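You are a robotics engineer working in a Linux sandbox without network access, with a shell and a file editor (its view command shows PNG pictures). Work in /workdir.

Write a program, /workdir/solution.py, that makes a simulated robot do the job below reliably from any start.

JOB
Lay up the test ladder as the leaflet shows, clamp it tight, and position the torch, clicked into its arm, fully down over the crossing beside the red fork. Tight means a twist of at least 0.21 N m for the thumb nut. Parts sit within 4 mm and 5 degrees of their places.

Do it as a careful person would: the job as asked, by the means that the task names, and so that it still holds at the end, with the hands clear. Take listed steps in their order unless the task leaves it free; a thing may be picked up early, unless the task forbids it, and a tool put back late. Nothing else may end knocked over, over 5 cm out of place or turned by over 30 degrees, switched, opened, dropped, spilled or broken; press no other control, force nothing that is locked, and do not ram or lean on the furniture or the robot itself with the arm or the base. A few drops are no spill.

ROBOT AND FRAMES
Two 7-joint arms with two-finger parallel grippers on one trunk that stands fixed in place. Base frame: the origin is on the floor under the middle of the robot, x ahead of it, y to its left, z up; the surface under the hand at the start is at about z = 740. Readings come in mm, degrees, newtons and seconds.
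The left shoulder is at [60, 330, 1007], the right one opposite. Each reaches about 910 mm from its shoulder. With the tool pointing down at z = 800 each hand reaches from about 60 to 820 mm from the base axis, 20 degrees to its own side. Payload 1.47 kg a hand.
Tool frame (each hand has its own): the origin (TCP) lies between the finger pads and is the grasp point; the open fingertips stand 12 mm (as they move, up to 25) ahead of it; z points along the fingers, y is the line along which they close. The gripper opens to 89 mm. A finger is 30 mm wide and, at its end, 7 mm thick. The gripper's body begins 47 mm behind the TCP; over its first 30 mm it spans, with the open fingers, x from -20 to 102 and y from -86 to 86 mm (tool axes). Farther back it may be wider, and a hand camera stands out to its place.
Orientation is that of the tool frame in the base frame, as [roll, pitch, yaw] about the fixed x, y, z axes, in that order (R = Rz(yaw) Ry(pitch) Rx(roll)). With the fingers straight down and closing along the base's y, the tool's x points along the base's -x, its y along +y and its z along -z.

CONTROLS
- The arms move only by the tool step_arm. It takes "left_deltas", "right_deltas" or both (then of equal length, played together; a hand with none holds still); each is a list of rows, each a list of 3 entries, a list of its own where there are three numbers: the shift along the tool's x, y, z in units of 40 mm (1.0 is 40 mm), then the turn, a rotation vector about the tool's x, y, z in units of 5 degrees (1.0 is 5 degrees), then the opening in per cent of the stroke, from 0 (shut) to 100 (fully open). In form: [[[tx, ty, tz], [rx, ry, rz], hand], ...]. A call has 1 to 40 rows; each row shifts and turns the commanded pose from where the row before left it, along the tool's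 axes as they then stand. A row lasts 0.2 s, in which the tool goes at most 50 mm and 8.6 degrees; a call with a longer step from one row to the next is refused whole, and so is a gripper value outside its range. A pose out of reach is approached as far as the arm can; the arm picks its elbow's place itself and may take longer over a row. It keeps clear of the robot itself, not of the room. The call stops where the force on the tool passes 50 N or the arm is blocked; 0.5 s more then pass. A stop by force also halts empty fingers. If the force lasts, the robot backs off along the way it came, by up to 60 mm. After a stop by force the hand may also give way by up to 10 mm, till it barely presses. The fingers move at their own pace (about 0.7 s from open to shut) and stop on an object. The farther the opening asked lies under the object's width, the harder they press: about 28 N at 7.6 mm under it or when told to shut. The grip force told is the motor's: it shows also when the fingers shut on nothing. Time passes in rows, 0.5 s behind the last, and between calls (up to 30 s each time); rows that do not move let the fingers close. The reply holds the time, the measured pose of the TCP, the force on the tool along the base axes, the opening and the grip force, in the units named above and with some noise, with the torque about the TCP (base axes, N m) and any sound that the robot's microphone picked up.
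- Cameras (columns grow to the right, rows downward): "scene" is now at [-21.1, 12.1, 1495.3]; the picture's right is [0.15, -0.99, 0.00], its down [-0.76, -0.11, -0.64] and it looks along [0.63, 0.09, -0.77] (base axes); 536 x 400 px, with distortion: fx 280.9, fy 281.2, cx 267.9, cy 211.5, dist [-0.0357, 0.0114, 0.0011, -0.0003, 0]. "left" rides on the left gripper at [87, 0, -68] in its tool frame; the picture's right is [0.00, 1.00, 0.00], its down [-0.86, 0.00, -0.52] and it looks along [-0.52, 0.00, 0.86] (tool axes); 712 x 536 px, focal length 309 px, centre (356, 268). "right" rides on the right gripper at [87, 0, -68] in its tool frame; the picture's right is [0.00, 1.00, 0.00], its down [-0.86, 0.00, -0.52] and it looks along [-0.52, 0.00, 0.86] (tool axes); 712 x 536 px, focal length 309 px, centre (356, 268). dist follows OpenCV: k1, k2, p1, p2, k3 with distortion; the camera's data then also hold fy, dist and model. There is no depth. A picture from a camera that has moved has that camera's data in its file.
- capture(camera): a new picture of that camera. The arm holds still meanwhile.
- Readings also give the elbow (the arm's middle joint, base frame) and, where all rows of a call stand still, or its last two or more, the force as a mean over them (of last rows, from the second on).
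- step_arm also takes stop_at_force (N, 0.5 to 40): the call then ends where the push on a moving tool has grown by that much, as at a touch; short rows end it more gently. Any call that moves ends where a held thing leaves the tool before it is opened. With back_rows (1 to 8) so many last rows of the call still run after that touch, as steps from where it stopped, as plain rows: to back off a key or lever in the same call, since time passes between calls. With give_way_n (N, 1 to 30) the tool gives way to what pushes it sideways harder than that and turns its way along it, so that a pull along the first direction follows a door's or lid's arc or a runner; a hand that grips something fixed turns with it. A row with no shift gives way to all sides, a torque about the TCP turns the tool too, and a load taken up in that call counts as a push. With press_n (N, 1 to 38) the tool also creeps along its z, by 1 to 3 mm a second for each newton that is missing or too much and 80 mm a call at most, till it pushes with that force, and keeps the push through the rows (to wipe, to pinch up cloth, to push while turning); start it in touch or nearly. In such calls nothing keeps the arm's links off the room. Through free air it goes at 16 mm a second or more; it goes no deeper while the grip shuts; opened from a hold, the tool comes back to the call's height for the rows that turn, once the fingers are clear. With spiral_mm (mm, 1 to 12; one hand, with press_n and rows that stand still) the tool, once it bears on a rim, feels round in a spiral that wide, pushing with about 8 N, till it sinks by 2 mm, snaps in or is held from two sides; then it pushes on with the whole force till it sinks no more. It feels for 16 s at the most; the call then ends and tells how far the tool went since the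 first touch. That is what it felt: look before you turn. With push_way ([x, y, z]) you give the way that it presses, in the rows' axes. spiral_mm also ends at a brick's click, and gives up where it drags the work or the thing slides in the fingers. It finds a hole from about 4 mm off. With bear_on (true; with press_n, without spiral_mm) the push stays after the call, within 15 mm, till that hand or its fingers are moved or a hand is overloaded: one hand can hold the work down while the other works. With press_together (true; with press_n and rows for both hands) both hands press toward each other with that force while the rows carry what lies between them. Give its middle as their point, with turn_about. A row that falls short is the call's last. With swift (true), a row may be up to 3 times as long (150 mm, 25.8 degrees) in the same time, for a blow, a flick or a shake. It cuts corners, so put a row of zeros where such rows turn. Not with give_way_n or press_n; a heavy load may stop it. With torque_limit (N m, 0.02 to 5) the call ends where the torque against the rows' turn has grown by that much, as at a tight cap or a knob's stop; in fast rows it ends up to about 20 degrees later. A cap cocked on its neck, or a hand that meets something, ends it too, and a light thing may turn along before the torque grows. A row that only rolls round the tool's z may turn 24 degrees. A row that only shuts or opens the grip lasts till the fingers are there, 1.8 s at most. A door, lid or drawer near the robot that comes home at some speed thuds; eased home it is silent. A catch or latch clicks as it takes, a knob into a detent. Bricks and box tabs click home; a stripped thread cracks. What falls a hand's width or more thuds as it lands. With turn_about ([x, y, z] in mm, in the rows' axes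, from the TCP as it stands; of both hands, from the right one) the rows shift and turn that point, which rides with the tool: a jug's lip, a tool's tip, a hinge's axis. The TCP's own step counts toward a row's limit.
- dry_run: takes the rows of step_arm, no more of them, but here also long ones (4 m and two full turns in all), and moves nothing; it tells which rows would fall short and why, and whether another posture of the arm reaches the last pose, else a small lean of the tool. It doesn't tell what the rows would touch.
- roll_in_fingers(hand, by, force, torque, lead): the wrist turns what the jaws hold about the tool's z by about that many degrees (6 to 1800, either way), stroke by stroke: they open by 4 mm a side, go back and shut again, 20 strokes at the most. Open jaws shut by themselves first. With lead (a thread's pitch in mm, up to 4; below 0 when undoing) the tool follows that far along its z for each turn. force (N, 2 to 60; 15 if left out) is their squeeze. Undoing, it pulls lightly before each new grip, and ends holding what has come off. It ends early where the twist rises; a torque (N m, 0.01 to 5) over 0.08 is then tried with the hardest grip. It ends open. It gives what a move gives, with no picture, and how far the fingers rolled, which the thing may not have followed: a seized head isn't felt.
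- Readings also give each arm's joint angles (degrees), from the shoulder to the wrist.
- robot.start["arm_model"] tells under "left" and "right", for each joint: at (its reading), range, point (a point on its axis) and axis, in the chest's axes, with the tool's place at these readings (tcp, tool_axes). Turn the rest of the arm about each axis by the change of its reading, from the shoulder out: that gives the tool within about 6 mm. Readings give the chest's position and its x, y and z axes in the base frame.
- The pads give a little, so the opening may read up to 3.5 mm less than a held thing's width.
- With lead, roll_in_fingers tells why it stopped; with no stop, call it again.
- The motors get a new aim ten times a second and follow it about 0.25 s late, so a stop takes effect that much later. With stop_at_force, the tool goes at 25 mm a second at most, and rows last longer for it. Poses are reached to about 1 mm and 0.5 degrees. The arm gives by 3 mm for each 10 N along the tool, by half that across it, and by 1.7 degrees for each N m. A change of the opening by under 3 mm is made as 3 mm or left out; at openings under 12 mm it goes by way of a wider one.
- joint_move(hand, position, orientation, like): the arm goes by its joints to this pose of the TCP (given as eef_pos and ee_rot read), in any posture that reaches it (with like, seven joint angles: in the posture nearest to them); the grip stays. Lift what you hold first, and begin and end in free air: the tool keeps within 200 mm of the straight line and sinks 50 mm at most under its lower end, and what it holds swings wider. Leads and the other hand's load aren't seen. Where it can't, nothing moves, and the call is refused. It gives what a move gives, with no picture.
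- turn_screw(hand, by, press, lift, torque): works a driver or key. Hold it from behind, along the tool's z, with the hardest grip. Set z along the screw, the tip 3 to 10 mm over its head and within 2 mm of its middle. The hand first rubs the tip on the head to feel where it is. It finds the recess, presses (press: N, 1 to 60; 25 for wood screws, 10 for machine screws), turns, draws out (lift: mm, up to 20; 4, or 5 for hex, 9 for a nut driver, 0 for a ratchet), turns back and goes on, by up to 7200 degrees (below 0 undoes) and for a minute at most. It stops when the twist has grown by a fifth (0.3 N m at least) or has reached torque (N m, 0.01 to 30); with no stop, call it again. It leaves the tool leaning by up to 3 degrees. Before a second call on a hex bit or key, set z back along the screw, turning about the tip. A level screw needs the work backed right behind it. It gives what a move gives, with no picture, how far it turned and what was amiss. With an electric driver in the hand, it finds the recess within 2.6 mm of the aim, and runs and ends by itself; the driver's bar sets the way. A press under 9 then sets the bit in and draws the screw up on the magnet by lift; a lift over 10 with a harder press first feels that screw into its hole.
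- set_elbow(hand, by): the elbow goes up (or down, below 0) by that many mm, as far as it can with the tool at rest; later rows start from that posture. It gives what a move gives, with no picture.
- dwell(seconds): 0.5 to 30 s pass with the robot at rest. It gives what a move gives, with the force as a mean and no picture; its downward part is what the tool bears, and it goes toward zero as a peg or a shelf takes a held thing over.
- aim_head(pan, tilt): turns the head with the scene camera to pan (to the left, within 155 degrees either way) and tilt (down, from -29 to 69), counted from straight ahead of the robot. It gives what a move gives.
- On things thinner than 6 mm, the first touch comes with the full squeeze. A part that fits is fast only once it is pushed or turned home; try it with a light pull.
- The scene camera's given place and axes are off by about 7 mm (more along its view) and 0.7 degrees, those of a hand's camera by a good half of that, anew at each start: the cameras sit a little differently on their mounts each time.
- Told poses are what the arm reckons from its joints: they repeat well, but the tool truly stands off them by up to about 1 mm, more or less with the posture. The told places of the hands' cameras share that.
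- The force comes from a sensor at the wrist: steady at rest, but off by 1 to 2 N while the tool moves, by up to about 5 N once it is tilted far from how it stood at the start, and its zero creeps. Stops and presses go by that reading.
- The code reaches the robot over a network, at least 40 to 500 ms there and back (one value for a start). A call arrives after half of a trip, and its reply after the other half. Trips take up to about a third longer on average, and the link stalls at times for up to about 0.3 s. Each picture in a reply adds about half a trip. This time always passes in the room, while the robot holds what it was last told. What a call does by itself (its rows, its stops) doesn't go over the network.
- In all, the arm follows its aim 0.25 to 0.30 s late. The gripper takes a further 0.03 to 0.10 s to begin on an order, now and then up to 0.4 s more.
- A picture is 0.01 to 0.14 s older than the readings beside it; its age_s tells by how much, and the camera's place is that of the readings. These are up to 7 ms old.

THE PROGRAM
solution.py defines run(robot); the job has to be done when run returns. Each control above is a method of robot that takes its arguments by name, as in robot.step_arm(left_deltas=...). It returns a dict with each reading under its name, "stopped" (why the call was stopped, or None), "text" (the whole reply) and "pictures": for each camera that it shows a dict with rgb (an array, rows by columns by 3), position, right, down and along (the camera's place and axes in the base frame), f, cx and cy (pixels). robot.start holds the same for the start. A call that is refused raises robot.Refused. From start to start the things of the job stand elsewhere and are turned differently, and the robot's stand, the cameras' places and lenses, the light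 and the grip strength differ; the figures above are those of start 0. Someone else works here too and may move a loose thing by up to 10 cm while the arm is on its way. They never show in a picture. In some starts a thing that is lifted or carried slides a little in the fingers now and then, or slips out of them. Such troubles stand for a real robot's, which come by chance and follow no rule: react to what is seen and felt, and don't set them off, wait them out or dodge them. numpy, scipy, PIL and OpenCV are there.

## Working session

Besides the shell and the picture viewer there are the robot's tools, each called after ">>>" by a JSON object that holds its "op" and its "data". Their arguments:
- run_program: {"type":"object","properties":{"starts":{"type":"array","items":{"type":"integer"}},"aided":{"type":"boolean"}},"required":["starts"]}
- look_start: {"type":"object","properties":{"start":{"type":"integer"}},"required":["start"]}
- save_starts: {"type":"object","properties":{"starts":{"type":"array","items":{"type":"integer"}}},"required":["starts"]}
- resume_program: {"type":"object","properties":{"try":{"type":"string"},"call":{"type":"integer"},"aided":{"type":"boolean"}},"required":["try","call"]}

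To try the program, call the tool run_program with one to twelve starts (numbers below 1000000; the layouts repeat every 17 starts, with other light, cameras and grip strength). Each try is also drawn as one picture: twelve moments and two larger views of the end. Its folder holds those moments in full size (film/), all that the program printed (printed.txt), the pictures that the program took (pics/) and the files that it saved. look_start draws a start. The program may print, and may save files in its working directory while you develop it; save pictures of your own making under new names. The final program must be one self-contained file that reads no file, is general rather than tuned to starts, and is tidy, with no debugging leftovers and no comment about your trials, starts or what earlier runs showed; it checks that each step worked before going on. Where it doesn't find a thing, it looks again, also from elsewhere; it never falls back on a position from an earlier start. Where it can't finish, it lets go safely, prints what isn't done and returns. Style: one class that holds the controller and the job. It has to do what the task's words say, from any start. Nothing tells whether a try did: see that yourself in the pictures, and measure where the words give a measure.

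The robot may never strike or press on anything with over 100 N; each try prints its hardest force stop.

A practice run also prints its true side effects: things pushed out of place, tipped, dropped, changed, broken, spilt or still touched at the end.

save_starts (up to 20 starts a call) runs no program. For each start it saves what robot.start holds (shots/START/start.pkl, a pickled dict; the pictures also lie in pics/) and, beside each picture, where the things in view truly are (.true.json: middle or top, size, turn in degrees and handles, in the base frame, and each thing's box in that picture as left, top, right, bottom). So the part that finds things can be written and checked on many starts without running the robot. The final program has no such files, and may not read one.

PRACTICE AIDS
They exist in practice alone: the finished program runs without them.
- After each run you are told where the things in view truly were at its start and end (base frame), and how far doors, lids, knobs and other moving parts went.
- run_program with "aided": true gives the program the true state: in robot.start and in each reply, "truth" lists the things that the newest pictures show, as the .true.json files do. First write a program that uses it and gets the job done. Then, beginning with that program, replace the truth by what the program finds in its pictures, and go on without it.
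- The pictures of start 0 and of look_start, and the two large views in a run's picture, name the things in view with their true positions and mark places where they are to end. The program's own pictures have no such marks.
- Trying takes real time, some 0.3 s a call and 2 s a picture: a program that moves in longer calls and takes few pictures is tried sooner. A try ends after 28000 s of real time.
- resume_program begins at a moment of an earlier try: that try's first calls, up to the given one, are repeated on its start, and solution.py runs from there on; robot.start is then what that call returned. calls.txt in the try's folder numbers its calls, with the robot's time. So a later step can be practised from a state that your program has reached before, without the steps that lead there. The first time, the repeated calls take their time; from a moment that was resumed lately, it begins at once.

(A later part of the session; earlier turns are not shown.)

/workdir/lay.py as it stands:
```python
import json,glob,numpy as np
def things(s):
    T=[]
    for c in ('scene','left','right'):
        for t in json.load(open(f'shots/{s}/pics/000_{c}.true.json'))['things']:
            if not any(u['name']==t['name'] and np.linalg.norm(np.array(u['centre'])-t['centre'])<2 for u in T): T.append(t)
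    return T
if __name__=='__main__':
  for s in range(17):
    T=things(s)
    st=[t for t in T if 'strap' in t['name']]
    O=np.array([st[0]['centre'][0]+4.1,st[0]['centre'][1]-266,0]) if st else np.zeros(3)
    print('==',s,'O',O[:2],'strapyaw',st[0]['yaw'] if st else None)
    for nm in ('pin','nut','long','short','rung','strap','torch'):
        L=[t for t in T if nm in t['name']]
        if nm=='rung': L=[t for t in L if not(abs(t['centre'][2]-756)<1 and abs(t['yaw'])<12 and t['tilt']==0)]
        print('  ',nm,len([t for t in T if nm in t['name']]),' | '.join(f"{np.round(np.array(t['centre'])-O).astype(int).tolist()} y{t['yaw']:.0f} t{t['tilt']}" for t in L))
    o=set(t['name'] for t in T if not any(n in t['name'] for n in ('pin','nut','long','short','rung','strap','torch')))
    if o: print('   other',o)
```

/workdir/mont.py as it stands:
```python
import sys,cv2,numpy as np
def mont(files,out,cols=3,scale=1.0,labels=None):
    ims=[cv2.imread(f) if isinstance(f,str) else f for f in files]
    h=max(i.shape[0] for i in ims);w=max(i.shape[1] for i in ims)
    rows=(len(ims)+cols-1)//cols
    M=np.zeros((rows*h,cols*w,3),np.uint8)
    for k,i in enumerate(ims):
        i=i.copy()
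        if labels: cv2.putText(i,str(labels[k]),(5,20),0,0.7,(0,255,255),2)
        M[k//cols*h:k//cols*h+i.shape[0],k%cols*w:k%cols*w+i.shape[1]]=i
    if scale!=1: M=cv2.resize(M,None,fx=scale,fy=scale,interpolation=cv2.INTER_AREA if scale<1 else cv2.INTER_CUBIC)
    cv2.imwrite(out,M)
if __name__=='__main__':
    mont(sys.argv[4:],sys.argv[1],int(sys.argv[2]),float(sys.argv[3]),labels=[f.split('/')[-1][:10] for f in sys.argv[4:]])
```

```bash
cd /workdir; python3 -c "
import pickle,numpy as np
d=pickle.load(open('shots/0/start.pkl','rb'))
for k,v in d.items():
    if k not in('pictures','text'): print(k,v)
print({k:{a:(b if a!='rgb' else b.shape) for a,b in v.items()} for k,v in d['pictures'].items()})
"; tail -30 runs/013_start10/printed.txt; ls runs/013_start10; tail -5 runs/013_start10/calls.txt
```

```text
stopped None
time 0.0
left_eef_pos [450.3, 108.4, 1023.1]
left_ee_rot [180.0, 0.0, 180.0]
left_ft_force [0.0, 0.0, 0.0]
left_ft_torque [0.0, 0.0, 0.0]
left_finger_gap 88.8
left_finger_force 0.1
left_joint angles [32.7, -5.7, -2.9, 114.0, -0.3, 71.7, -150.1]
left_elbow [80.9, 320.2, 1303.9]
right_eef_pos [396.5, -239.3, 1113.1]
right_ee_rot [-180.0, 0.2, 179.9]
right_ft_force [0.0, 0.0, 0.0]
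right_ft_torque [0.0, 0.0, 0.0]
right_finger_gap 88.8
right_finger_force 0.0
right_joint angles [77.6, -37.8, -41.6, 115.3, -24.2, 94.3, -139.4]
right_elbow [62.1, -483.1, 1262.8]
chest position [0.0, 0.0, 1007.2]
chest axes [[1.0, -0.0004, 0.0], [0.0004, 1.0, 0.0], [0.0, 0.0, 1.0]]
head pan, tilt [8.5, 50.5]
arm_model {'left': {'at': [32.67, -5.72, -2.92, 113.99, -0.31, 71.73, -150.15], 'range': [[-175.0, 175.0], [-116.0, 118.0], [-175.0, 175.0], [-3.0, 181.0], [-175.0, 175.0], [-95.0, 178.0], [-175.0, 175.0]], 'point': [[60.0, 330.0, 0.0], [60.0, 330.0, 0.0], [35.4, 345.8, 291.5], [80.8, 319.9, 296.8], [384.1, 146.2, 262.9], [384.1, 146.2, 262.9], [450.0, 108.4, 165.9]], 'axis': [[0.0, 0.0, -1.0], [0.5398, 0.8418, 0.0], [0.0839, -0.0538, -0.995], [0.4964, 0.8681, -0.0051], [-0.8235, 0.4727, 0.3136], [0.4979, 0.8673, 0.0001], [0.0001, -0.0001, 1.0]], 'slides': [False, False, False, False, False, False, False], 'tcp': [450.0, 108.4, 16.1], 'tool_axes': [[-1.0, 0.0001, 0.0001], [0.0001, 1.0, 0.0001], [-0.0001, 0.0001, -1.0]]}, 'right': {'at': [77.56, -37.82, -41.61, 115.26, -24.2, 94.31, -139.45], 'range': [[-175.0, 175.0], [-116.0, 118.0], [-175.0, 175.0], [-3.0, 181.0], [-175.0, 175.0], [-95.0, 178.0], [-175.0, 175.0]], 'point': [[60.0, -330.0, 0.0], [60.0, -330.0, 0.0], [21.3, -505.4, 231.5], [62.0, -482.7, 255.5], [338.0, -288.4, 352.6], [338.0, -288.4, 352.6], [396.1, -239.1, 255.8]], 'axis': [[0.0, 0.0, 1.0], [-0.9765, 0.2154, 0.0], [-0.1321, -0.5988, 0.79], [-0.6171, 0.6734, 0.4072], [0.7579, 0.6477, 0.0775], [-0.6496, 0.7603, -0.0016], [0.0028, 0.0002, -1.0]], 'slides': [False, False, False, False, False, False, False], 'tcp': [396.5, -239.0, 106.0], 'tool_axes': [[-1.0, 0.0007, -0.0028], [0.0007, 1.0, 0.0002], [0.0028, 0.0002, -1.0]]}}
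{'scene': {'position': array([ -21.1,   12.1, 1495.3]), 'right': array([ 0.147 , -0.9891,  0.    ]), 'down': array([-0.7627, -0.1133, -0.6367]), 'along': array([ 0.6298,  0.0936, -0.7711]), 'f': 280.9, 'cx': 267.9, 'cy': 211.5, 'fy': 281.2, 'dist': array([-0.0357,  0.0114,  0.0011, -0.0003,  0.    ]), 'model': 'radial', 'age_s': 0.039, 'rgb': (400, 536, 3)}, 'right': {'position': array([ 310.3, -238.8, 1181. ]), 'right': array([3.e-04, 1.e+00, 1.e-03]), 'down': array([ 8.546e-01, -8.000e-04,  5.193e-01]), 'along': array([ 5.193e-01,  7.000e-04, -8.546e-01]), 'f': 309.3, 'cx': 356.0, 'cy': 268.0, 'age_s': 0.045, 'rgb': (536, 712, 3)}, 'left': {'position': array([ 363.5,  108.8, 1091.1]), 'right': array([-6.0e-04,  1.0e+00,  1.1e-03]), 'down': array([ 8.559e-01, -1.000e-04,  5.171e-01]), 'along': array([ 0.5171,  0.0012, -0.8559]), 'f': 309.3, 'cx': 356.0, 'cy': 268.0, 'age_s': 0.04, 'rgb': (536, 712, 3)}}
z1010 r [  21.2  -91.8 1010.4] e [-0.3  0.2  0.4] F [-0.2, 0.0, -1.3] T [0.05, -0.02, 0.02] gap 28.8 27.9  stops so far:1, the hardest at 50 N
z990 r [ 21.5 -92.  990.2] e [0.  0.  0.2] F [-0.2, -0.7, -1.4] T [0.1, -0.04, 0.02] gap 28.8 27.9  stops so far:1, the hardest at 50 N
z985 r [ 21.9 -91.8 985.2] e [0.4 0.2 0.2] F [-0.5, -0.4, -1.3] T [0.07, -0.05, 0.02] gap 28.8 28.0  stops so far:1, the hardest at 50 N
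z980 r [ 21.2 -91.4 980.3] e [-0.3  0.6  0.3] F [-1.0, 0.2, -0.8] T [0.1, -0.03, 0.02] gap 28.8 28.2  stops so far:1, the hardest at 50 N
z975 r [ 21.5 -91.5 974.9] e [ 0.   0.5 -0.1] F [-0.5, 0.6, -1.6] T [0.06, -0.05, 0.02] gap 28.8 27.9  stops so far:1, the hardest at 50 N
z970 r [ 21.5 -91.4 970.1] e [0.  0.6 0.1] F [-0.2, 0.0, -1.3] T [0.07, -0.01, 0.02] gap 28.8 28.1  stops so far:1, the hardest at 50 N
z965 r [ 21.3 -91.6 964.6] e [-0.2  0.4 -0.4] F [-0.5, 0.4, -1.5] T [0.1, -0.04, 0.02] gap 28.8 28.0  stops so far:1, the hardest at 50 N
z960 r [ 21.5 -91.4 960.5] e [0.  0.6 0.5] F [-1.1, 1.2, 0.1] T [0.18, -0.03, 0.02] gap 28.8 27.7  stops so far:1, the hardest at 50 N
z955 r [ 22.5 -91.4 960. ] e [1.  0.6 5. ] F [-1.8, 0.5, 7.5] T [0.0, -0.07, 0.01] gap 28.8 27.7  stops so far:1, the hardest at 50 N
z950 r [ 23.2 -91.  951.4] e [0.7 0.4 1.4] F [-1.7, 0.0, 9.2] T [0.03, -0.05, 0.02] gap 28.8 28.1  stops so far:1, the hardest at 50 N
press6 r [ 22.7 -91.3 951.2] e [0.2 0.1 1.2] F [0.2, 1.3, 3.8] T [0.07, -0.1, 0.03] gap 28.8 27.6  stops so far:1, the hardest at 50 N
[] 729.2
press10 r [ 23.  -91.6 950.4] e [ 0.3 -0.3 -0.8] F [-0.9, 0.3, 7.5] T [0.02, -0.06, 0.02] gap 28.8 28.1  stops so far:1, the hardest at 50 N
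[] 731.4
press15 r [ 23.4 -91.6 944.4] e [ 0.4  0.  -6. ] F [-0.1, 0.4, 8.5] T [0.07, -0.13, 0.02] gap 28.8 28.2  stops so far:1, the hardest at 50 N
[] 733.6
press20 r [ 23.4 -91.8 931.2] e [  0.   -0.2 -13.2] F [-0.4, 0.5, 9.3] T [0.06, -0.12, 0.02] gap 28.8 27.8  stops so far:1, the hardest at 50 N
[] 735.7
press25 r [ 24.7 -91.  918.6] e [  1.3   0.8 -12.6] F [-2.7, -0.5, 20.0] T [-0.21, 0.1, -0.14] gap 28.8 28.2  heard:snap stops so far:1, the hardest at 50 N
[] 737.9
press30 r [ 26.3 -90.7 918.6] e [1.6 0.3 0. ] F [-2.2, -0.9, 28.0] T [-0.16, 0.2, -0.19] gap 28.8 27.9  stops so far:1, the hardest at 50 N
[] 740.1
 r [ 22.1 -91.7 981.6] e [ -4.2  -1.  -18.4] F [-0.6, -0.4, 0.7] T [0.06, -0.1, 0.01] gap 45.1 0.0  stops so far:1, the hardest at 50 N
[{'name': 'locating pin', 'centre': [494.0, 14.0, 767.0], 'size': [14.0, 14.0, 46.0], 'yaw': -177.0, 'tilt': 0, 'foot_top_z': [744.0, 790.0]}, {'name': 'locating pin', 'centre': [436.0, 28.0, 767.0], 'size': [14.0, 14.0, 46.0], 'yaw': -25.0, 'tilt': 0, 'foot_top_z': [744.0, 790.0]}, {'name': 'locating pin', 'centre': [494.0, 245.0, 767.0], 'size': [14.0, 14.0, 46.0], 'yaw': -173.0, 'tilt': 0, 'foot_top_z': [744.0, 790.0]}, {'name': 'locating pin', 'centre': [746.0, -76.0, 763.0], 'size': [14.0, 14.0, 46.0], 'yaw': 25.0, 'tilt': 0, 'foot_top_z': [740.0, 786.0]}, {'name': 'long curved bar', 'centre': [508.0, 129.0, 767.0], 'size': [346.0, 44.0, 14.0], 'yaw': -90.0, 'tilt': 0, 'foot_top_z': [760.0, 774.0]}, {'name': 'short curved bar', 'centre': [421.0, 129.0, 767.0], 'size': [285.0, 38.0, 14.0], 'yaw': -90.0, 'tilt': 0, 'foot_top_z': [760.0, 774.0]}, {'name': 'ladder rung', 'centre': [460.0, 260.0, 778.0], 'size': [8.0, 155.0, 8.0], 'yaw': 106.0, 'tilt': 0, 'foot_top_z': [774.0, 782.0]}, {'name': 'ladder rung', 'centre': [471.0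, 216.0, 778.0], 'size': [8.0, 155.0, 8.0], 'yaw': 101.0, 'tilt': 0, 'foot_top_z': [774.0, 782.0]}, {'name': 'ladder rung', 'centre': [477.0, 174.0, 778.0], 'size': [8.0, 155.0, 8.0], 'yaw': 96.0, 'tilt': 0, 'foot_top_z': [774.0, 782.0]}, {'name': 'ladder rung', 'centre': [479.0, 130.0, 778.0], 'size': [8.0, 155.0, 8.0], 'yaw': 90.0, 'tilt': 0, 'foot_top_z': [774.0, 782.0]}, {'name': 'ladder rung', 'centre': [476.0, 87.0, 778.0], 'size': [8.0, 155.0, 8.0], 'yaw': 84.0, 'tilt': 0, 'foot_top_z': [774.0, 782.0]}, {'name': 'ladder rung', 'centre': [619.0, -257.0, 744.0], 'size': [8.0, 155.0, 8.0], 'yaw': -2.0, 'tilt': 0, 'foot_top_z': [740.0, 748.0]}, {'name': 'ladder rung', 'centre': [471.0, 43.0, 778.0], 'size': [8.0, 155.0, 8.0], 'yaw': 79.0, 'tilt': 0, 'foot_top_z': [774.0, 782.0]}, {'name': 'clamp strap', 'centre': [463.0, 130.0, 787.0], 'size': [349.0, 53.0, 10.0], 'yaw': -90.0, 'tilt': 0, 'foot_top_z': [782.0, 792.0]}, {'name': 'thumb nut', 'centre': [448.0, -33.0, 802.0], 'size': [29.0, 28.0, 17.0], 'yaw': 5.0, 'tilt': 0, 'foot_top_z': [794.0, 811.0]}, {'name': 'thumb nut', 'centre': [448.0, 293.0, 800.0], 'size': [29.0, 28.0, 17.0], 'yaw': 124.0, 'tilt': 0, 'foot_top_z': [792.0, 809.0]}]
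calls.txt
film
film.png
pics
printed.txt
solution.py
317 743.6 s step_arm
318 743.7 s capture
319 744.0 s capture
320 754.7 s dwell
321 754.9 s capture
```

```bash
cd /workdir; ls runs/005_start8/pics/*.png | xargs -n1 basename | tr '\n' ' '; python3 -c "
from mont import mont
import glob
f=['runs/005_start8/pics/%s.png'%n for n in ('004_right','011_right','019_right','024_right','076_left','086_left')]
mont(f,'v/a.png',2,1.0)
"
```

```text
000_left.png 000_right.png 000_scene.png 004_right.png 006_right.png 009_right.png 011_right.png 015_right.png 017_right.png 019_right.png 022_right.png 024_right.png 027_right.png 034_right.png 039_right.png 044_right.png 049_right.png 053_right.png 058_right.png 063_right.png 068_right.png 073_left.png 076_left.png 078_left.png 081_left.png 083_left.png 086_left.png 088_left.png 091_left.png 093_left.png 
```

View /workdir/v/a.png

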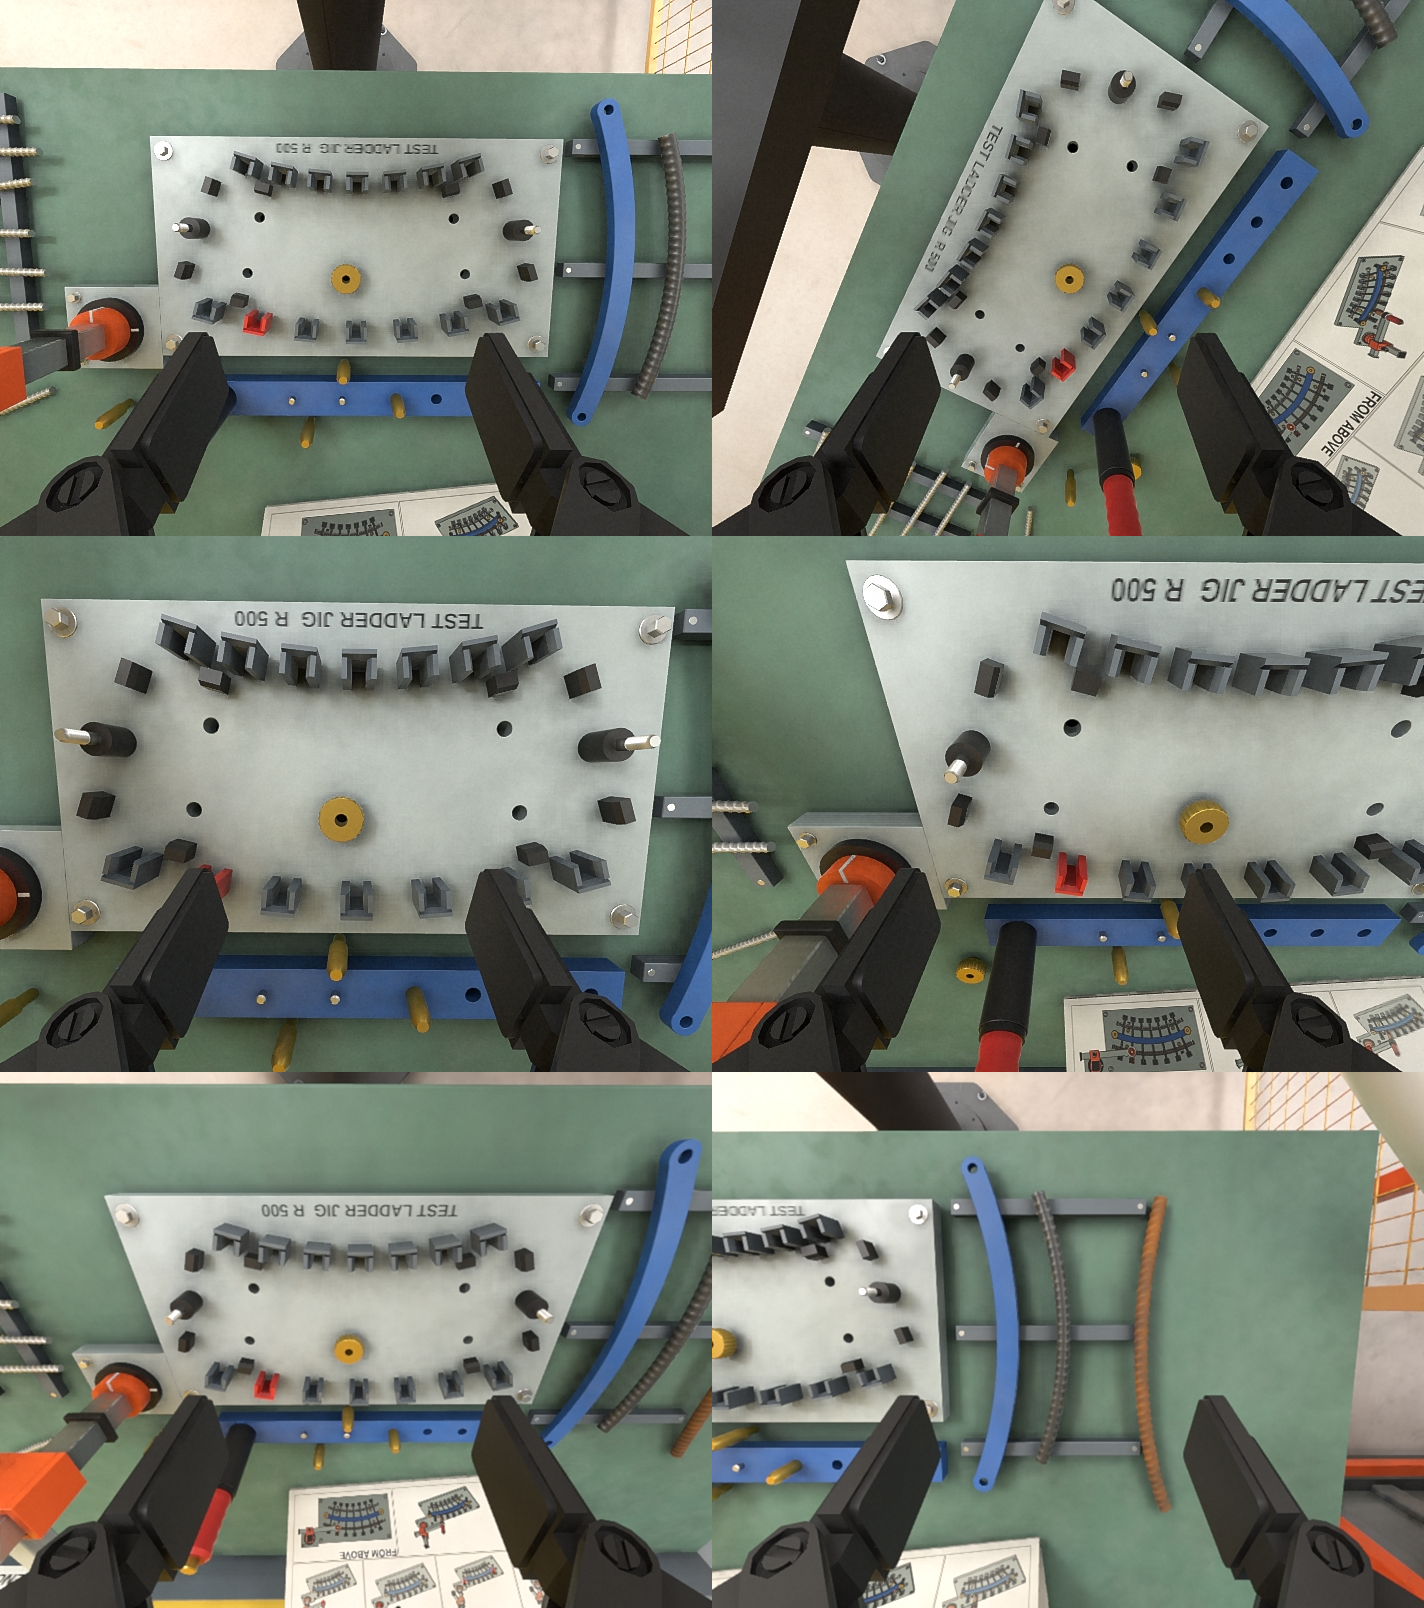

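>>> {"op": "save_starts", "data": {"starts": [17,18,19,20,21,22,23,24,25,26,27,28,29,30,31,32,33,34,35,36]}}

```text
shots/17: start.pkl, pics/000_scene.true.json, pics/000_right.true.json, pics/000_left.true.json
shots/18: start.pkl, pics/000_scene.true.json, pics/000_right.true.json, pics/000_left.true.json
shots/19: start.pkl, pics/000_scene.true.json, pics/000_right.true.json, pics/000_left.true.json
shots/20: start.pkl, pics/000_scene.true.json, pics/000_right.true.json, pics/000_left.true.json
shots/21: start.pkl, pics/000_scene.true.json, pics/000_right.true.json, pics/000_left.true.json
shots/22: start.pkl, pics/000_scene.true.json, pics/000_right.true.json, pics/000_left.true.json
shots/23: start.pkl, pics/000_scene.true.json, pics/000_right.true.json, pics/000_left.true.json
shots/24: start.pkl, pics/000_scene.true.json, pics/000_right.true.json, pics/000_left.true.json
shots/25: start.pkl, pics/000_scene.true.json, pics/000_right.true.json, pics/000_left.true.json
shots/26: start.pkl, pics/000_scene.true.json, pics/000_right.true.json, pics/000_left.true.json
shots/27: start.pkl, pics/000_scene.true.json, pics/000_right.true.json, pics/000_left.true.json
shots/28: start.pkl, pics/000_scene.true.json, pics/000_right.true.json, pics/000_left.true.json
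shots/29: start.pkl, pics/000_scene.true.json, pics/000_right.true.json, pics/000_left.true.json
shots/30: start.pkl, pics/000_scene.true.json, pics/000_right.true.json, pics/000_left.true.json
shots/31: start.pkl, pics/000_scene.true.json, pics/000_right.true.json, pics/000_left.true.json
shots/32: start.pkl, pics/000_scene.true.json, pics/000_right.true.json, pics/000_left.true.json
shots/33: start.pkl, pics/000_scene.true.json, pics/000_right.true.json, pics/000_left.true.json
shots/34: start.pkl, pics/000_scene.true.json, pics/000_right.true.json, pics/000_left.true.json
shots/35: start.pkl, pics/000_scene.true.json, pics/000_right.true.json, pics/000_left.true.json
shots/36: start.pkl, pics/000_scene.true.json, pics/000_right.true.json, pics/000_left.true.json
```

```bash
cd /workdir; python3 -c "
from mont import mont
import pickle,cv2,numpy as np
from lay import things
for cam,o in (('scene','a'),('left','b')):
  ims=[pickle.load(open(f'shots/{s}/start.pkl','rb'))['pictures'][cam]['rgb'][...,::-1].copy() for s in range(17,37)]
  mont(ims,f'v/{o}.png',4,0.75 if cam=='scene' else 0.55,labels=list(range(17,37)))
for s in range(17):
  a=things(s);b=things(s+17)
  print(s,max(min(np.linalg.norm(np.array(t['centre'])-u['centre']) for u in a) for t in b),pickle.load(open(f'shots/{s}/start.pkl','rb'))['left_eef_pos'],pickle.load(open(f'shots/{s+17}/start.pkl','rb'))['left_eef_pos'],pickle.load(open(f'shots/{s}/start.pkl','rb'))['right_eef_pos'],pickle.load(open(f'shots/{s}/start.pkl','rb'))['head pan, tilt'])
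"
```

```text
0 0.0 [450.3, 108.4, 1023.1] [455.0, 83.0, 1025.9] [396.5, -239.3, 1113.1] [8.5, 50.5]
1 1.0 [457.7, -72.2, 1022.4] [388.1, -52.9, 1068.6] [357.2, -531.9, 1095.9] [-24.2, 58.8]
2 0.0 [372.6, 122.1, 1101.0] [420.0, 194.6, 1040.7] [436.1, -154.3, 1057.3] [12.3, 53.2]
3 1.0 [372.2, 523.3, 1112.4] [382.2, 542.6, 1057.7] [390.0, 35.5, 1069.9] [29.2, 50.5]
4 0.0 [430.8, 168.9, 1074.2] [426.3, 181.4, 1051.6] [371.8, -123.2, 1097.9] [10.2, 54.2]
5 0.0 [471.2, 251.4, 1008.9] [409.7, 214.9, 1058.4] [423.4, -187.0, 1018.1] [16.1, 59.0]
6 1.0 [339.4, 195.5, 1112.4] [395.0, 241.5, 1064.6] [445.4, -124.0, 1022.8] [12.4, 52.6]
7 0.0 [441.7, 138.4, 1065.3] [430.8, 169.6, 1052.5] [394.2, -241.5, 1071.0] [10.4, 56.8]
8 0.0 [540.6, 2.6, 1016.5] [390.2, 32.5, 1053.5] [374.5, -273.1, 1102.4] [3.7, 53.4]
9 1.4142135623730951 [376.4, 518.5, 1095.8] [401.2, 499.5, 1104.1] [462.4, 16.2, 1071.4] [23.1, 54.7]
10 144.68241081762497 [446.5, 121.6, 1047.7] [434.7, 158.0, 1029.4] [413.2, -283.9, 1071.3] [12.9, 56.0]
11 1.0 [445.5, 124.8, 1057.1] [444.9, 127.4, 1023.1] [348.1, -179.1, 1107.5] [11.6, 51.0]
12 0.0 [448.6, 115.7, 1048.5] [387.3, 56.6, 1063.9] [388.5, -341.0, 1068.2] [-1.4, 50.7]
13 0.0 [434.3, 160.0, 1043.9] [369.8, 127.5, 1081.3] [454.3, -258.0, 1021.2] [11.2, 57.2]
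14 1.4142135623730951 [422.0, 190.3, 1015.5] [462.4, 228.7, 1011.9] [378.9, -99.2, 1072.2] [16.9, 53.7]
15 0.0 [379.8, 97.1, 1063.6] [449.1, 111.6, 1037.3] [383.0, -259.9, 1112.6] [9.3, 52.8]
16 0.0 [407.6, 220.2, 1081.0] [409.1, 217.3, 1084.1] [498.1, -85.5, 1097.1] [24.6, 58.6]
```

View /workdir/v/a.png

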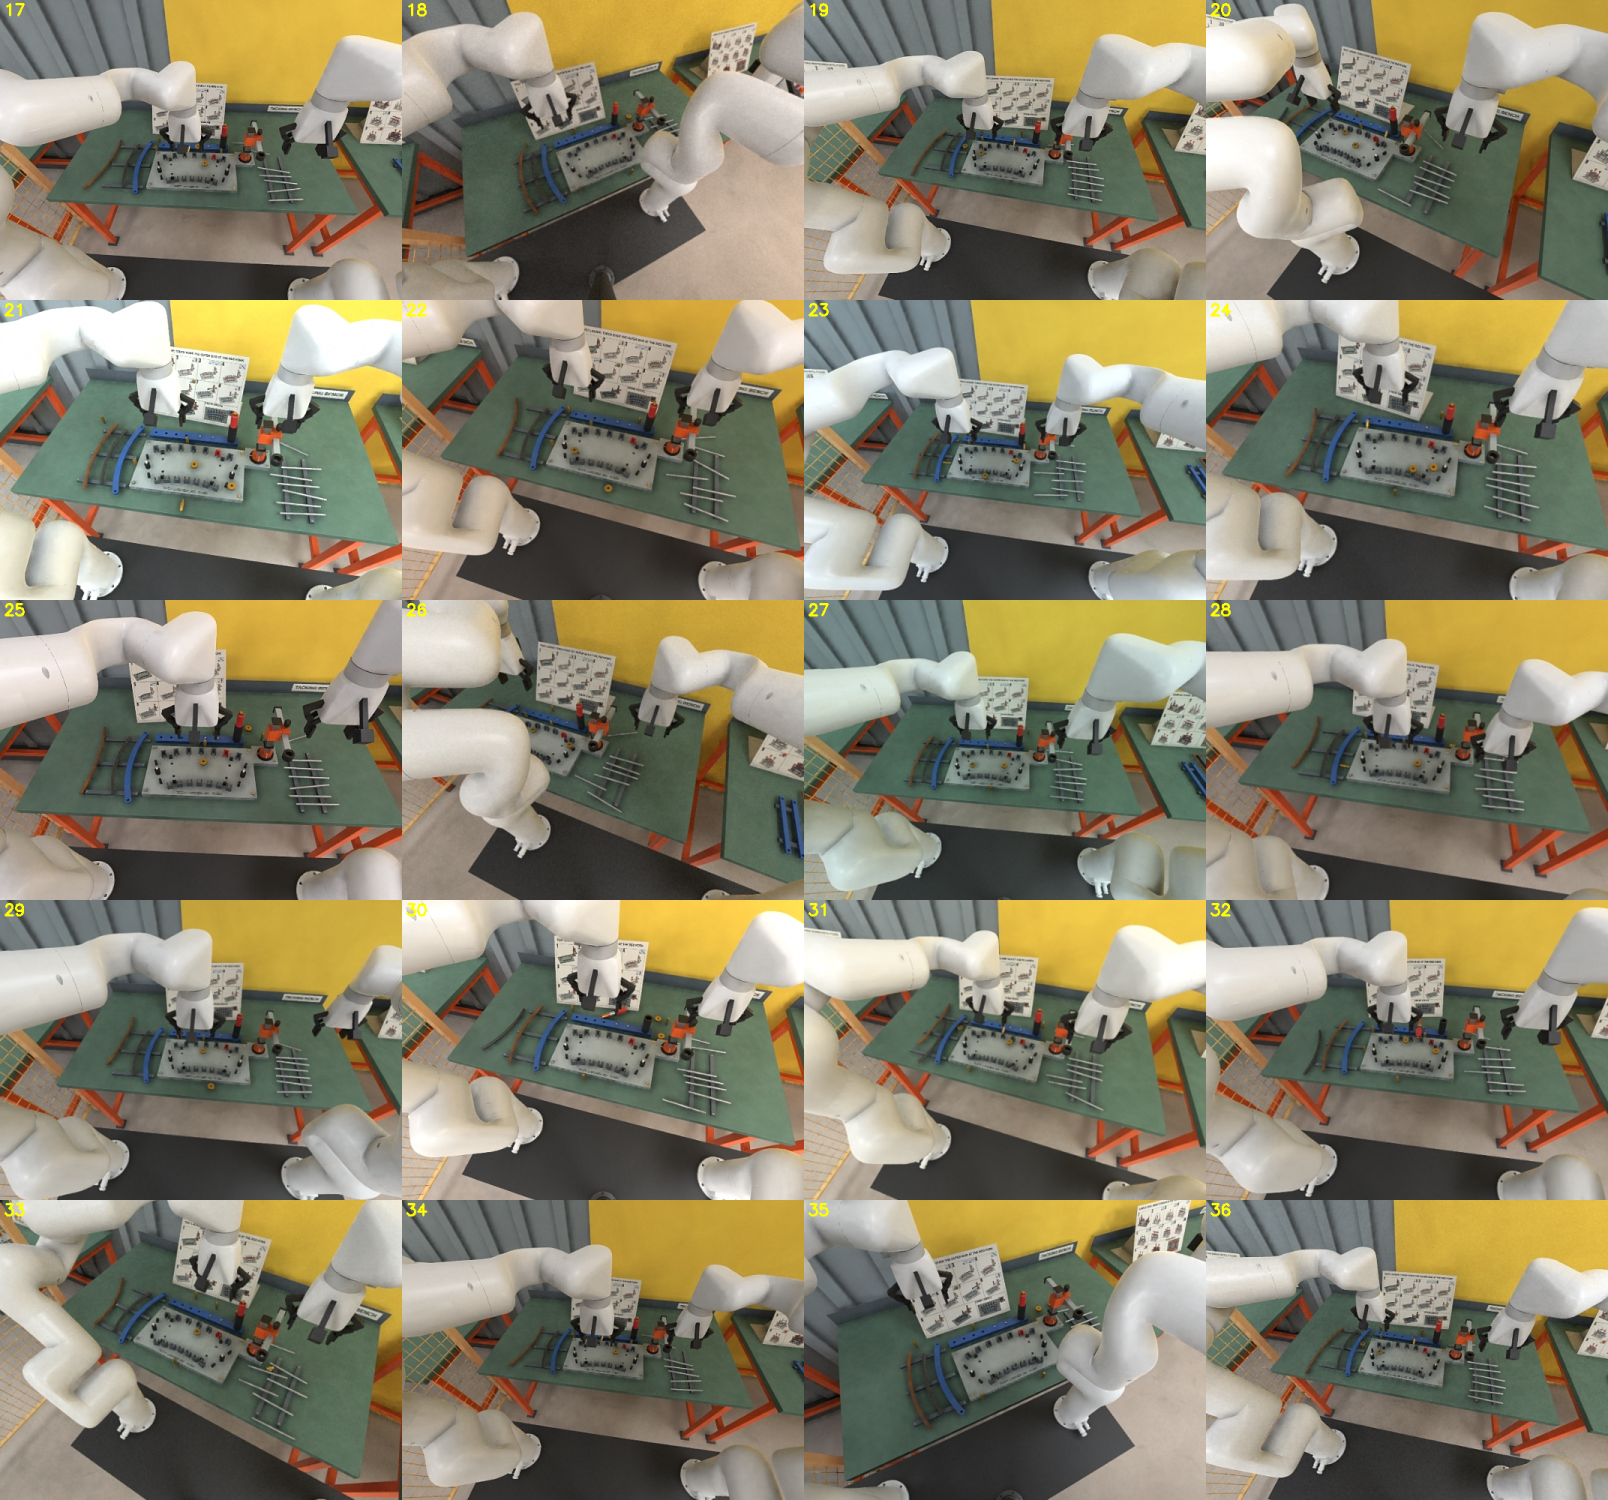

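View /workdir/v/b.png

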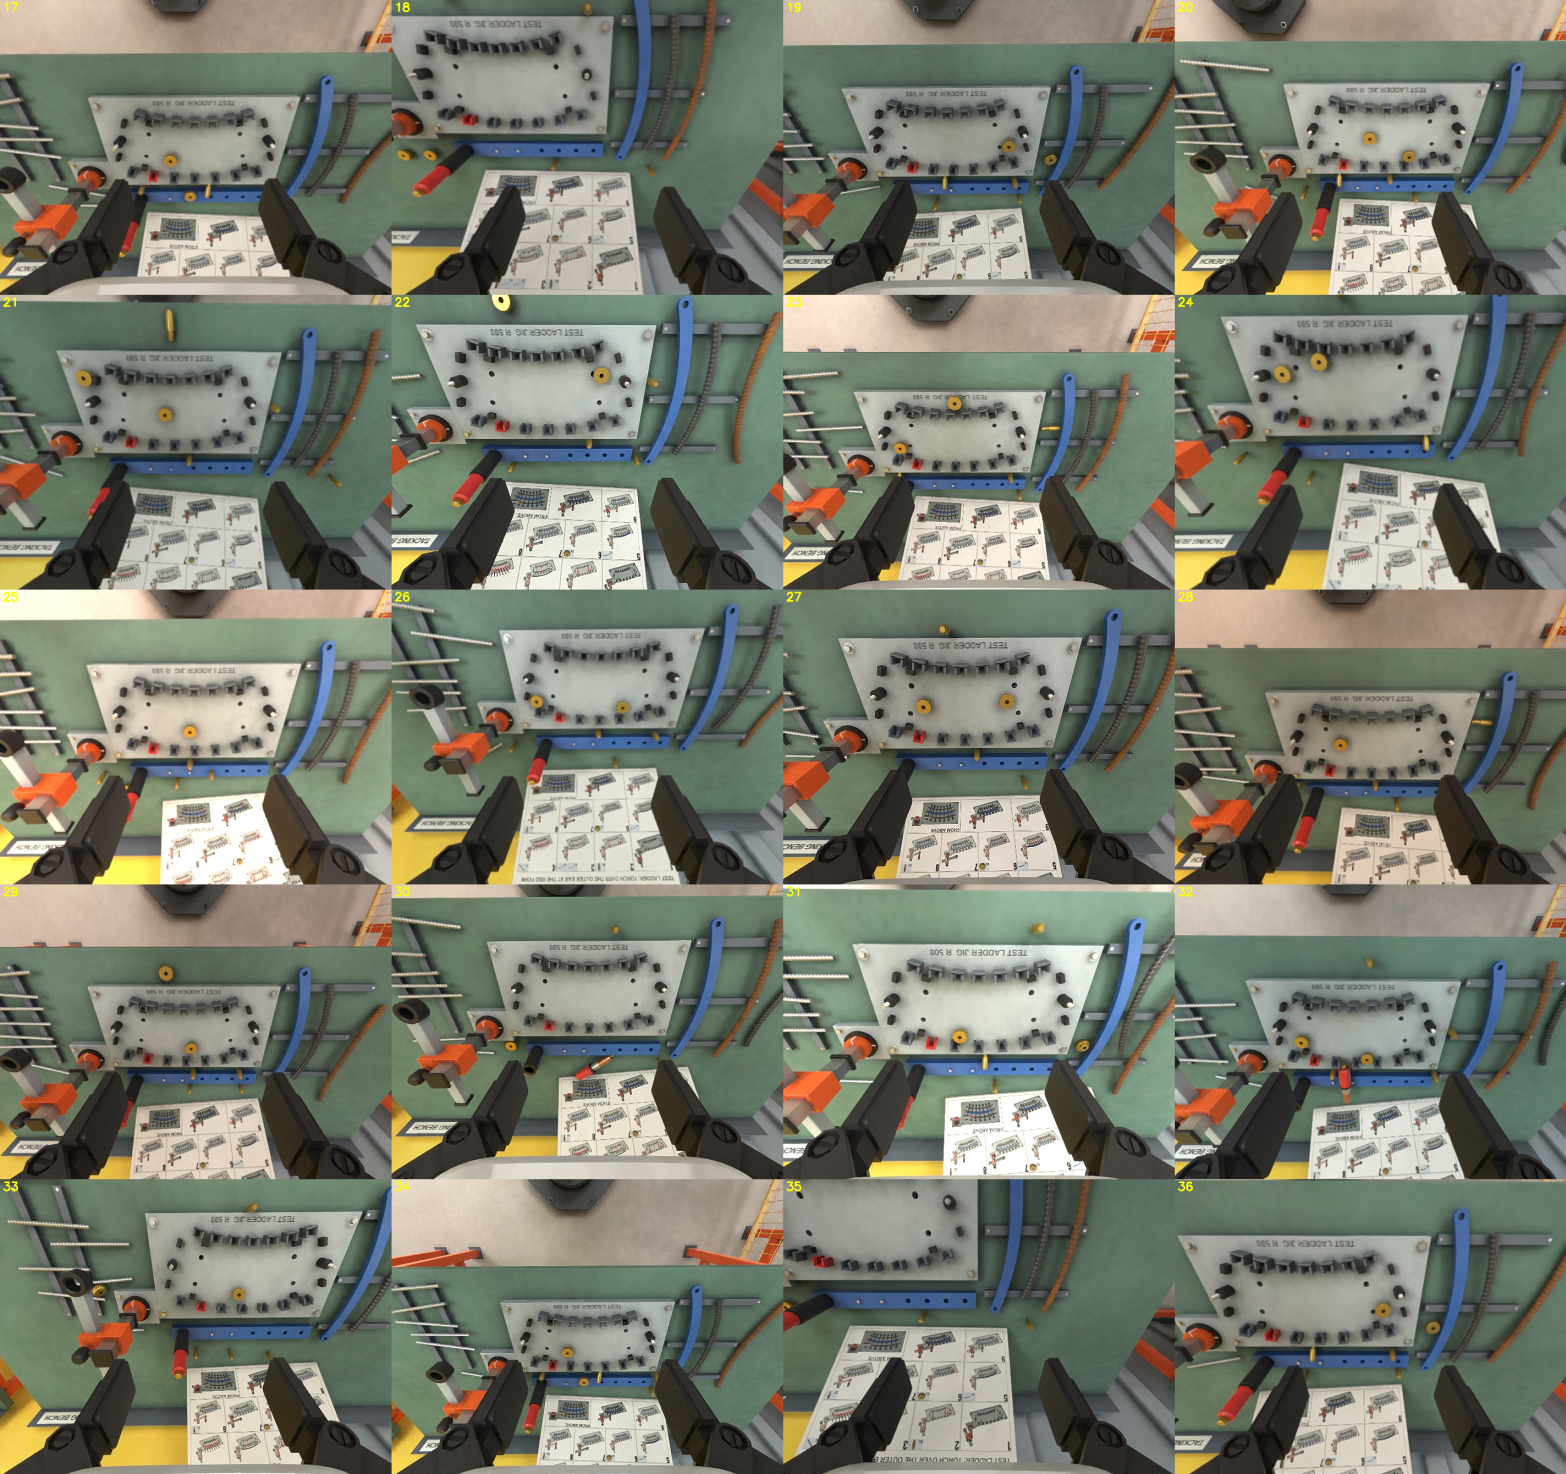

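```bash
cd /workdir; python3 -c "
import pickle,numpy as np
from scipy.spatial.transform import Rotation as Rot
from lay import things
for s in list(range(0,37)):
  d=pickle.load(open(f'shots/{s}/start.pkl','rb'));o=[]
  for h in ('left','right'):
    p=d['pictures'][h];R=Rot.from_euler('xyz',d[h+'_ee_rot'],degrees=True).as_matrix()
    o.append(f\"{np.round(R.T@(p['position']-np.array(d[h+'_eef_pos'])),0)} {np.round(R.T@p['along'],2)} {np.round(R.T@p['right'],2)} f{p['f']} {p['rgb'].shape[:2]} {p['cx']},{p['cy']} {'dist' in p}\")
  p=d['pictures']['scene']
  print(s,*o,p['f'],p['rgb'].shape[:2],d['chest position'])
a=things(10);b=things(27)
for t in b:
  if min(np.linalg.norm(np.array(t['centre'])-u['centre']) for u in a)>3: print(t)
for t in a:
  if min(np.linalg.norm(np.array(t['centre'])-u['centre']) for u in b)>3: print('a',t)
"
```

```text
0 [ 87.   0. -68.] [-0.52  0.    0.86] [ 0.  1. -0.] f309.3 (536, 712) 356.0,268.0 False [ 86.   0. -68.] [-0.52  0.    0.86] [ 0.  1. -0.] f309.3 (536, 712) 356.0,268.0 False 280.9 (400, 536) [0.0, 0.0, 1007.2]
1 [ 87.  -0. -68.] [-0.52  0.    0.86] [0. 1. 0.] f309.3 (536, 712) 356.0,268.0 False [ 87.   0. -68.] [-0.52 -0.    0.86] [0. 1. 0.] f309.3 (536, 712) 356.0,268.0 False 272.0 (400, 536) [-0.0, 0.1, 1006.9]
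2 [ 87.  -0. -68.] [-0.52  0.    0.86] [-0.  1. -0.] f309.3 (536, 712) 356.0,268.0 False [ 87.   1. -68.] [-0.52  0.    0.86] [-0.  1. -0.] f309.3 (536, 712) 356.0,268.0 False 286.5 (400, 536) [-0.1, -0.1, 1006.9]
3 [ 87.   0. -68.] [-0.52 -0.    0.86] [-0.  1.  0.] f309.3 (536, 712) 356.0,268.0 False [ 87.   0. -68.] [-0.52 -0.    0.86] [0. 1. 0.] f309.3 (536, 712) 356.0,268.0 False 244.6 (400, 536) [-0.0, 0.1, 1007.1]
4 [ 87.  -0. -68.] [-0.52  0.    0.86] [ 0.  1. -0.] f309.3 (536, 712) 356.0,268.0 False [ 87.   0. -68.] [-0.52  0.    0.86] [-0.  1. -0.] f309.3 (536, 712) 356.0,268.0 False 234.8 (400, 536) [-0.1, -0.2, 1007.0]
5 [ 86.   0. -68.] [-0.52 -0.    0.86] [-0.  1.  0.] f309.3 (536, 712) 356.0,268.0 False [ 86.  -1. -68.] [-0.52 -0.    0.86] [-0.  1.  0.] f309.3 (536, 712) 356.0,268.0 False 233.2 (400, 536) [-0.2, -0.1, 1007.0]
6 [ 86.  -0. -68.] [-0.52 -0.    0.86] [0. 1. 0.] f309.3 (536, 712) 356.0,268.0 False [ 86.  -1. -68.] [-0.52 -0.    0.86] [-0.  1.  0.] f309.3 (536, 712) 356.0,268.0 False 300.6 (400, 536) [-0.1, 0.2, 1006.9]
7 [ 86.  -0. -66.] [-0.52  0.    0.86] [ 0.  1. -0.] f309.3 (536, 712) 356.0,268.0 False [ 87.  -0. -68.] [-0.52  0.    0.86] [0. 1. 0.] f309.3 (536, 712) 356.0,268.0 False 242.6 (400, 536) [0.0, -0.0, 1007.1]
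8 [ 86.   0. -68.] [-0.52 -0.    0.86] [-0.  1.  0.] f309.3 (536, 712) 356.0,268.0 False [ 86.   0. -68.] [-0.52 -0.    0.86] [-0.  1.  0.] f309.3 (536, 712) 356.0,268.0 False 229.6 (400, 536) [-0.0, 0.0, 1007.1]
9 [ 87.   1. -68.] [-0.52  0.    0.86] [ 0.  1. -0.] f309.3 (536, 712) 356.0,268.0 False [ 86.   0. -68.] [-0.52  0.    0.86] [ 0.  1. -0.] f309.3 (536, 712) 356.0,268.0 False 278.3 (400, 536) [0.2, -0.1, 1007.0]
10 [ 86.  -0. -68.] [-0.52  0.    0.86] [-0.  1. -0.] f309.3 (536, 712) 356.0,268.0 False [ 87.  -1. -68.] [-0.52  0.    0.86] [-0.  1. -0.] f309.3 (536, 712) 356.0,268.0 False 254.8 (400, 536) [-0.0, -0.0, 1006.9]
11 [ 86.  -0. -68.] [-0.52  0.    0.86] [ 0.  1. -0.] f309.3 (536, 712) 356.0,268.0 False [ 87.  -0. -68.] [-0.52  0.    0.86] [ 0.  1. -0.] f309.3 (536, 712) 356.0,268.0 False 224.6 (400, 536) [0.0, -0.0, 1007.0]
12 [ 87.  -1. -68.] [-0.52 -0.    0.86] [0. 1. 0.] f309.3 (536, 712) 356.0,268.0 False [ 87.  -0. -68.] [-0.52 -0.    0.86] [0. 1. 0.] f309.3 (536, 712) 356.0,268.0 False 249.1 (400, 536) [0.0, -0.0, 1007.1]
13 [ 86.  -0. -68.] [-0.52 -0.    0.86] [-0.  1.  0.] f309.3 (536, 712) 356.0,268.0 False [ 86.  -0. -69.] [-0.52 -0.    0.86] [-0.  1.  0.] f309.3 (536, 712) 356.0,268.0 False 254.8 (400, 536) [-0.1, 0.0, 1007.0]
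14 [ 87.  -0. -68.] [-0.52 -0.    0.86] [0. 1. 0.] f309.3 (536, 712) 356.0,268.0 False [ 87.   0. -68.] [-0.52 -0.    0.86] [0. 1. 0.] f309.3 (536, 712) 356.0,268.0 False 227.3 (400, 536) [0.1, 0.3, 1007.1]
15 [ 86.  -0. -68.] [-0.52 -0.    0.86] [-0.  1.  0.] f309.3 (536, 712) 356.0,268.0 False [ 86.  -1. -68.] [-0.52 -0.    0.86] [-0.  1.  0.] f309.3 (536, 712) 356.0,268.0 False 229.2 (400, 536) [0.1, -0.2, 1007.1]
16 [ 86.  -0. -68.] [-0.52 -0.    0.86] [-0.  1. -0.] f309.3 (536, 712) 356.0,268.0 False [ 86.  -1. -68.] [-0.52 -0.    0.86] [-0.  1. -0.] f309.3 (536, 712) 356.0,268.0 False 222.3 (400, 536) [0.2, 0.0, 1006.9]
17 [ 86.  -0. -68.] [-0.52  0.    0.86] [ 0.  1. -0.] f309.3 (536, 712) 356.0,268.0 False [ 87.  -0. -68.] [-0.52  0.    0.86] [-0.  1. -0.] f309.3 (536, 712) 356.0,268.0 False 253.3 (400, 536) [0.1, 0.1, 1007.0]
18 [ 87.   0. -68.] [-0.52  0.    0.86] [ 0.  1. -0.] f309.3 (536, 712) 356.0,268.0 False [ 87.   1. -69.] [-0.52  0.    0.86] [-0.  1. -0.] f309.3 (536, 712) 356.0,268.0 False 223.6 (400, 536) [0.0, -0.2, 1006.9]
19 [ 87.  -0. -68.] [-0.52 -0.    0.86] [-0.  1.  0.] f309.3 (536, 712) 356.0,268.0 False [ 87.   1. -68.] [-0.52 -0.    0.86] [-0.  1.  0.] f309.3 (536, 712) 356.0,268.0 False 230.5 (400, 536) [0.1, 0.1, 1006.9]
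20 [ 86.   0. -68.] [-0.52 -0.    0.86] [0. 1. 0.] f309.3 (536, 712) 356.0,268.0 False [ 86.   0. -68.] [-0.52 -0.    0.86] [-0.  1.  0.] f309.3 (536, 712) 356.0,268.0 False 285.2 (400, 536) [0.1, -0.1, 1006.9]
21 [ 87.   0. -68.] [-0.52  0.    0.86] [ 0.  1. -0.] f309.3 (536, 712) 356.0,268.0 False [ 87.   1. -68.] [-0.52  0.    0.85] [ 0.  1. -0.] f309.3 (536, 712) 356.0,268.0 False 305.4 (400, 536) [-0.0, -0.2, 1007.2]
22 [ 86.  -0. -68.] [-0.52 -0.    0.86] [-0.  1. -0.] f309.3 (536, 712) 356.0,268.0 False [ 87.  -0. -68.] [-0.52  0.    0.86] [ 0.  1. -0.] f309.3 (536, 712) 356.0,268.0 False 282.2 (400, 536) [-0.1, 0.1, 1007.0]
23 [ 87.  -0. -68.] [-0.52 -0.    0.86] [0. 1. 0.] f309.3 (536, 712) 356.0,268.0 False [ 87.  -0. -68.] [-0.52  0.    0.86] [0. 1. 0.] f309.3 (536, 712) 356.0,268.0 False 227.4 (400, 536) [-0.1, -0.1, 1007.0]
24 [ 86.  -0. -68.] [-0.52 -0.    0.86] [-0.  1.  0.] f309.3 (536, 712) 356.0,268.0 False [ 87.  -1. -68.] [-0.52 -0.    0.86] [0. 1. 0.] f309.3 (536, 712) 356.0,268.0 False 305.6 (400, 536) [-0.1, 0.0, 1006.9]
25 [ 87.  -0. -68.] [-0.52  0.    0.86] [-0.  1. -0.] f309.3 (536, 712) 356.0,268.0 False [ 87.   1. -68.] [-0.52  0.    0.86] [-0.  1. -0.] f309.3 (536, 712) 356.0,268.0 False 300.0 (400, 536) [-0.1, 0.0, 1006.9]
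26 [ 87.   1. -68.] [-0.52 -0.    0.86] [-0.  1. -0.] f309.3 (536, 712) 356.0,268.0 False [ 86.  -0. -68.] [-0.52  0.    0.86] [-0.  1. -0.] f309.3 (536, 712) 356.0,268.0 False 268.0 (400, 536) [0.1, 0.0, 1007.0]
27 [ 87.  -0. -68.] [-0.52  0.    0.86] [-0.  1. -0.] f309.3 (536, 712) 356.0,268.0 False [ 88.   1. -68.] [-0.52  0.    0.86] [-0.  1. -0.] f309.3 (536, 712) 356.0,268.0 False 223.4 (400, 536) [0.1, 0.0, 1007.2]
28 [ 87.   0. -68.] [-0.52  0.    0.86] [ 0.  1. -0.] f309.3 (536, 712) 356.0,268.0 False [ 87.   1. -68.] [-0.52 -0.    0.86] [-0.  1.  0.] f309.3 (536, 712) 356.0,268.0 False 289.9 (400, 536) [0.1, -0.1, 1007.1]
29 [ 87.  -0. -68.] [-0.52 -0.    0.86] [0. 1. 0.] f309.3 (536, 712) 356.0,268.0 False [ 87.   0. -68.] [-0.52  0.    0.86] [0. 1. 0.] f309.3 (536, 712) 356.0,268.0 False 250.8 (400, 536) [0.1, -0.0, 1007.0]
30 [ 86.   0. -68.] [-0.52  0.    0.86] [0. 1. 0.] f309.3 (536, 712) 356.0,268.0 False [ 86.  -1. -68.] [-0.52 -0.    0.86] [0. 1. 0.] f309.3 (536, 712) 356.0,268.0 False 263.2 (400, 536) [0.1, 0.0, 1006.9]
31 [ 86.   0. -68.] [-0.52  0.    0.86] [-0.  1. -0.] f309.3 (536, 712) 356.0,268.0 False [ 86.  -0. -68.] [-0.52 -0.    0.86] [-0.  1. -0.] f309.3 (536, 712) 356.0,268.0 False 261.8 (400, 536) [0.2, 0.0, 1006.9]
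32 [ 87.   0. -68.] [-0.52 -0.    0.86] [-0.  1.  0.] f309.3 (536, 712) 356.0,268.0 False [ 87.   1. -68.] [-0.52 -0.    0.86] [-0.  1.  0.] f309.3 (536, 712) 356.0,268.0 False 264.7 (400, 536) [-0.0, 0.0, 1006.9]
33 [ 87.  -1. -68.] [-0.52  0.    0.86] [ 0.  1. -0.] f309.3 (536, 712) 356.0,268.0 False [ 87.   0. -68.] [-0.52  0.    0.86] [ 0.  1. -0.] f309.3 (536, 712) 356.0,268.0 False 288.9 (400, 536) [0.0, -0.0, 1007.1]
34 [ 87.   0. -68.] [-0.52 -0.    0.86] [-0.  1.  0.] f309.3 (536, 712) 356.0,268.0 False [ 86.   0. -68.] [-0.52 -0.    0.86] [-0.  1.  0.] f309.3 (536, 712) 356.0,268.0 False 227.6 (400, 536) [-0.0, -0.1, 1006.9]
35 [ 87.   0. -68.] [-0.52  0.    0.86] [ 0.  1. -0.] f309.3 (536, 712) 356.0,268.0 False [ 87.   1. -69.] [-0.52  0.    0.86] [-0.  1. -0.] f309.3 (536, 712) 356.0,268.0 False 268.8 (400, 536) [0.1, 0.1, 1007.0]
36 [ 86.  -0. -68.] [-0.52  0.    0.86] [-0.  1. -0.] f309.3 (536, 712) 356.0,268.0 False [ 86.  -0. -68.] [-0.52 -0.    0.86] [-0.  1. -0.] f309.3 (536, 712) 356.0,268.0 False 236.5 (400, 536) [-0.0, -0.2, 1007.1]
{'name': 'tacking torch', 'centre': [635.0, -20.0, 837.0], 'size': [33.0, 33.0, 151.0], 'yaw': -90.0, 'tilt': 0, 'foot_top_z': [762.0, 913.0], 'box': [284, 166, 293, 182]}
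a {'name': 'locating pin', 'centre': [746.0, -76.0, 763.0], 'size': [14.0, 14.0, 46.0], 'yaw': 25.0, 'tilt': 0, 'foot_top_z': [740.0, 786.0], 'box': [331, 160, 336, 169]}
```

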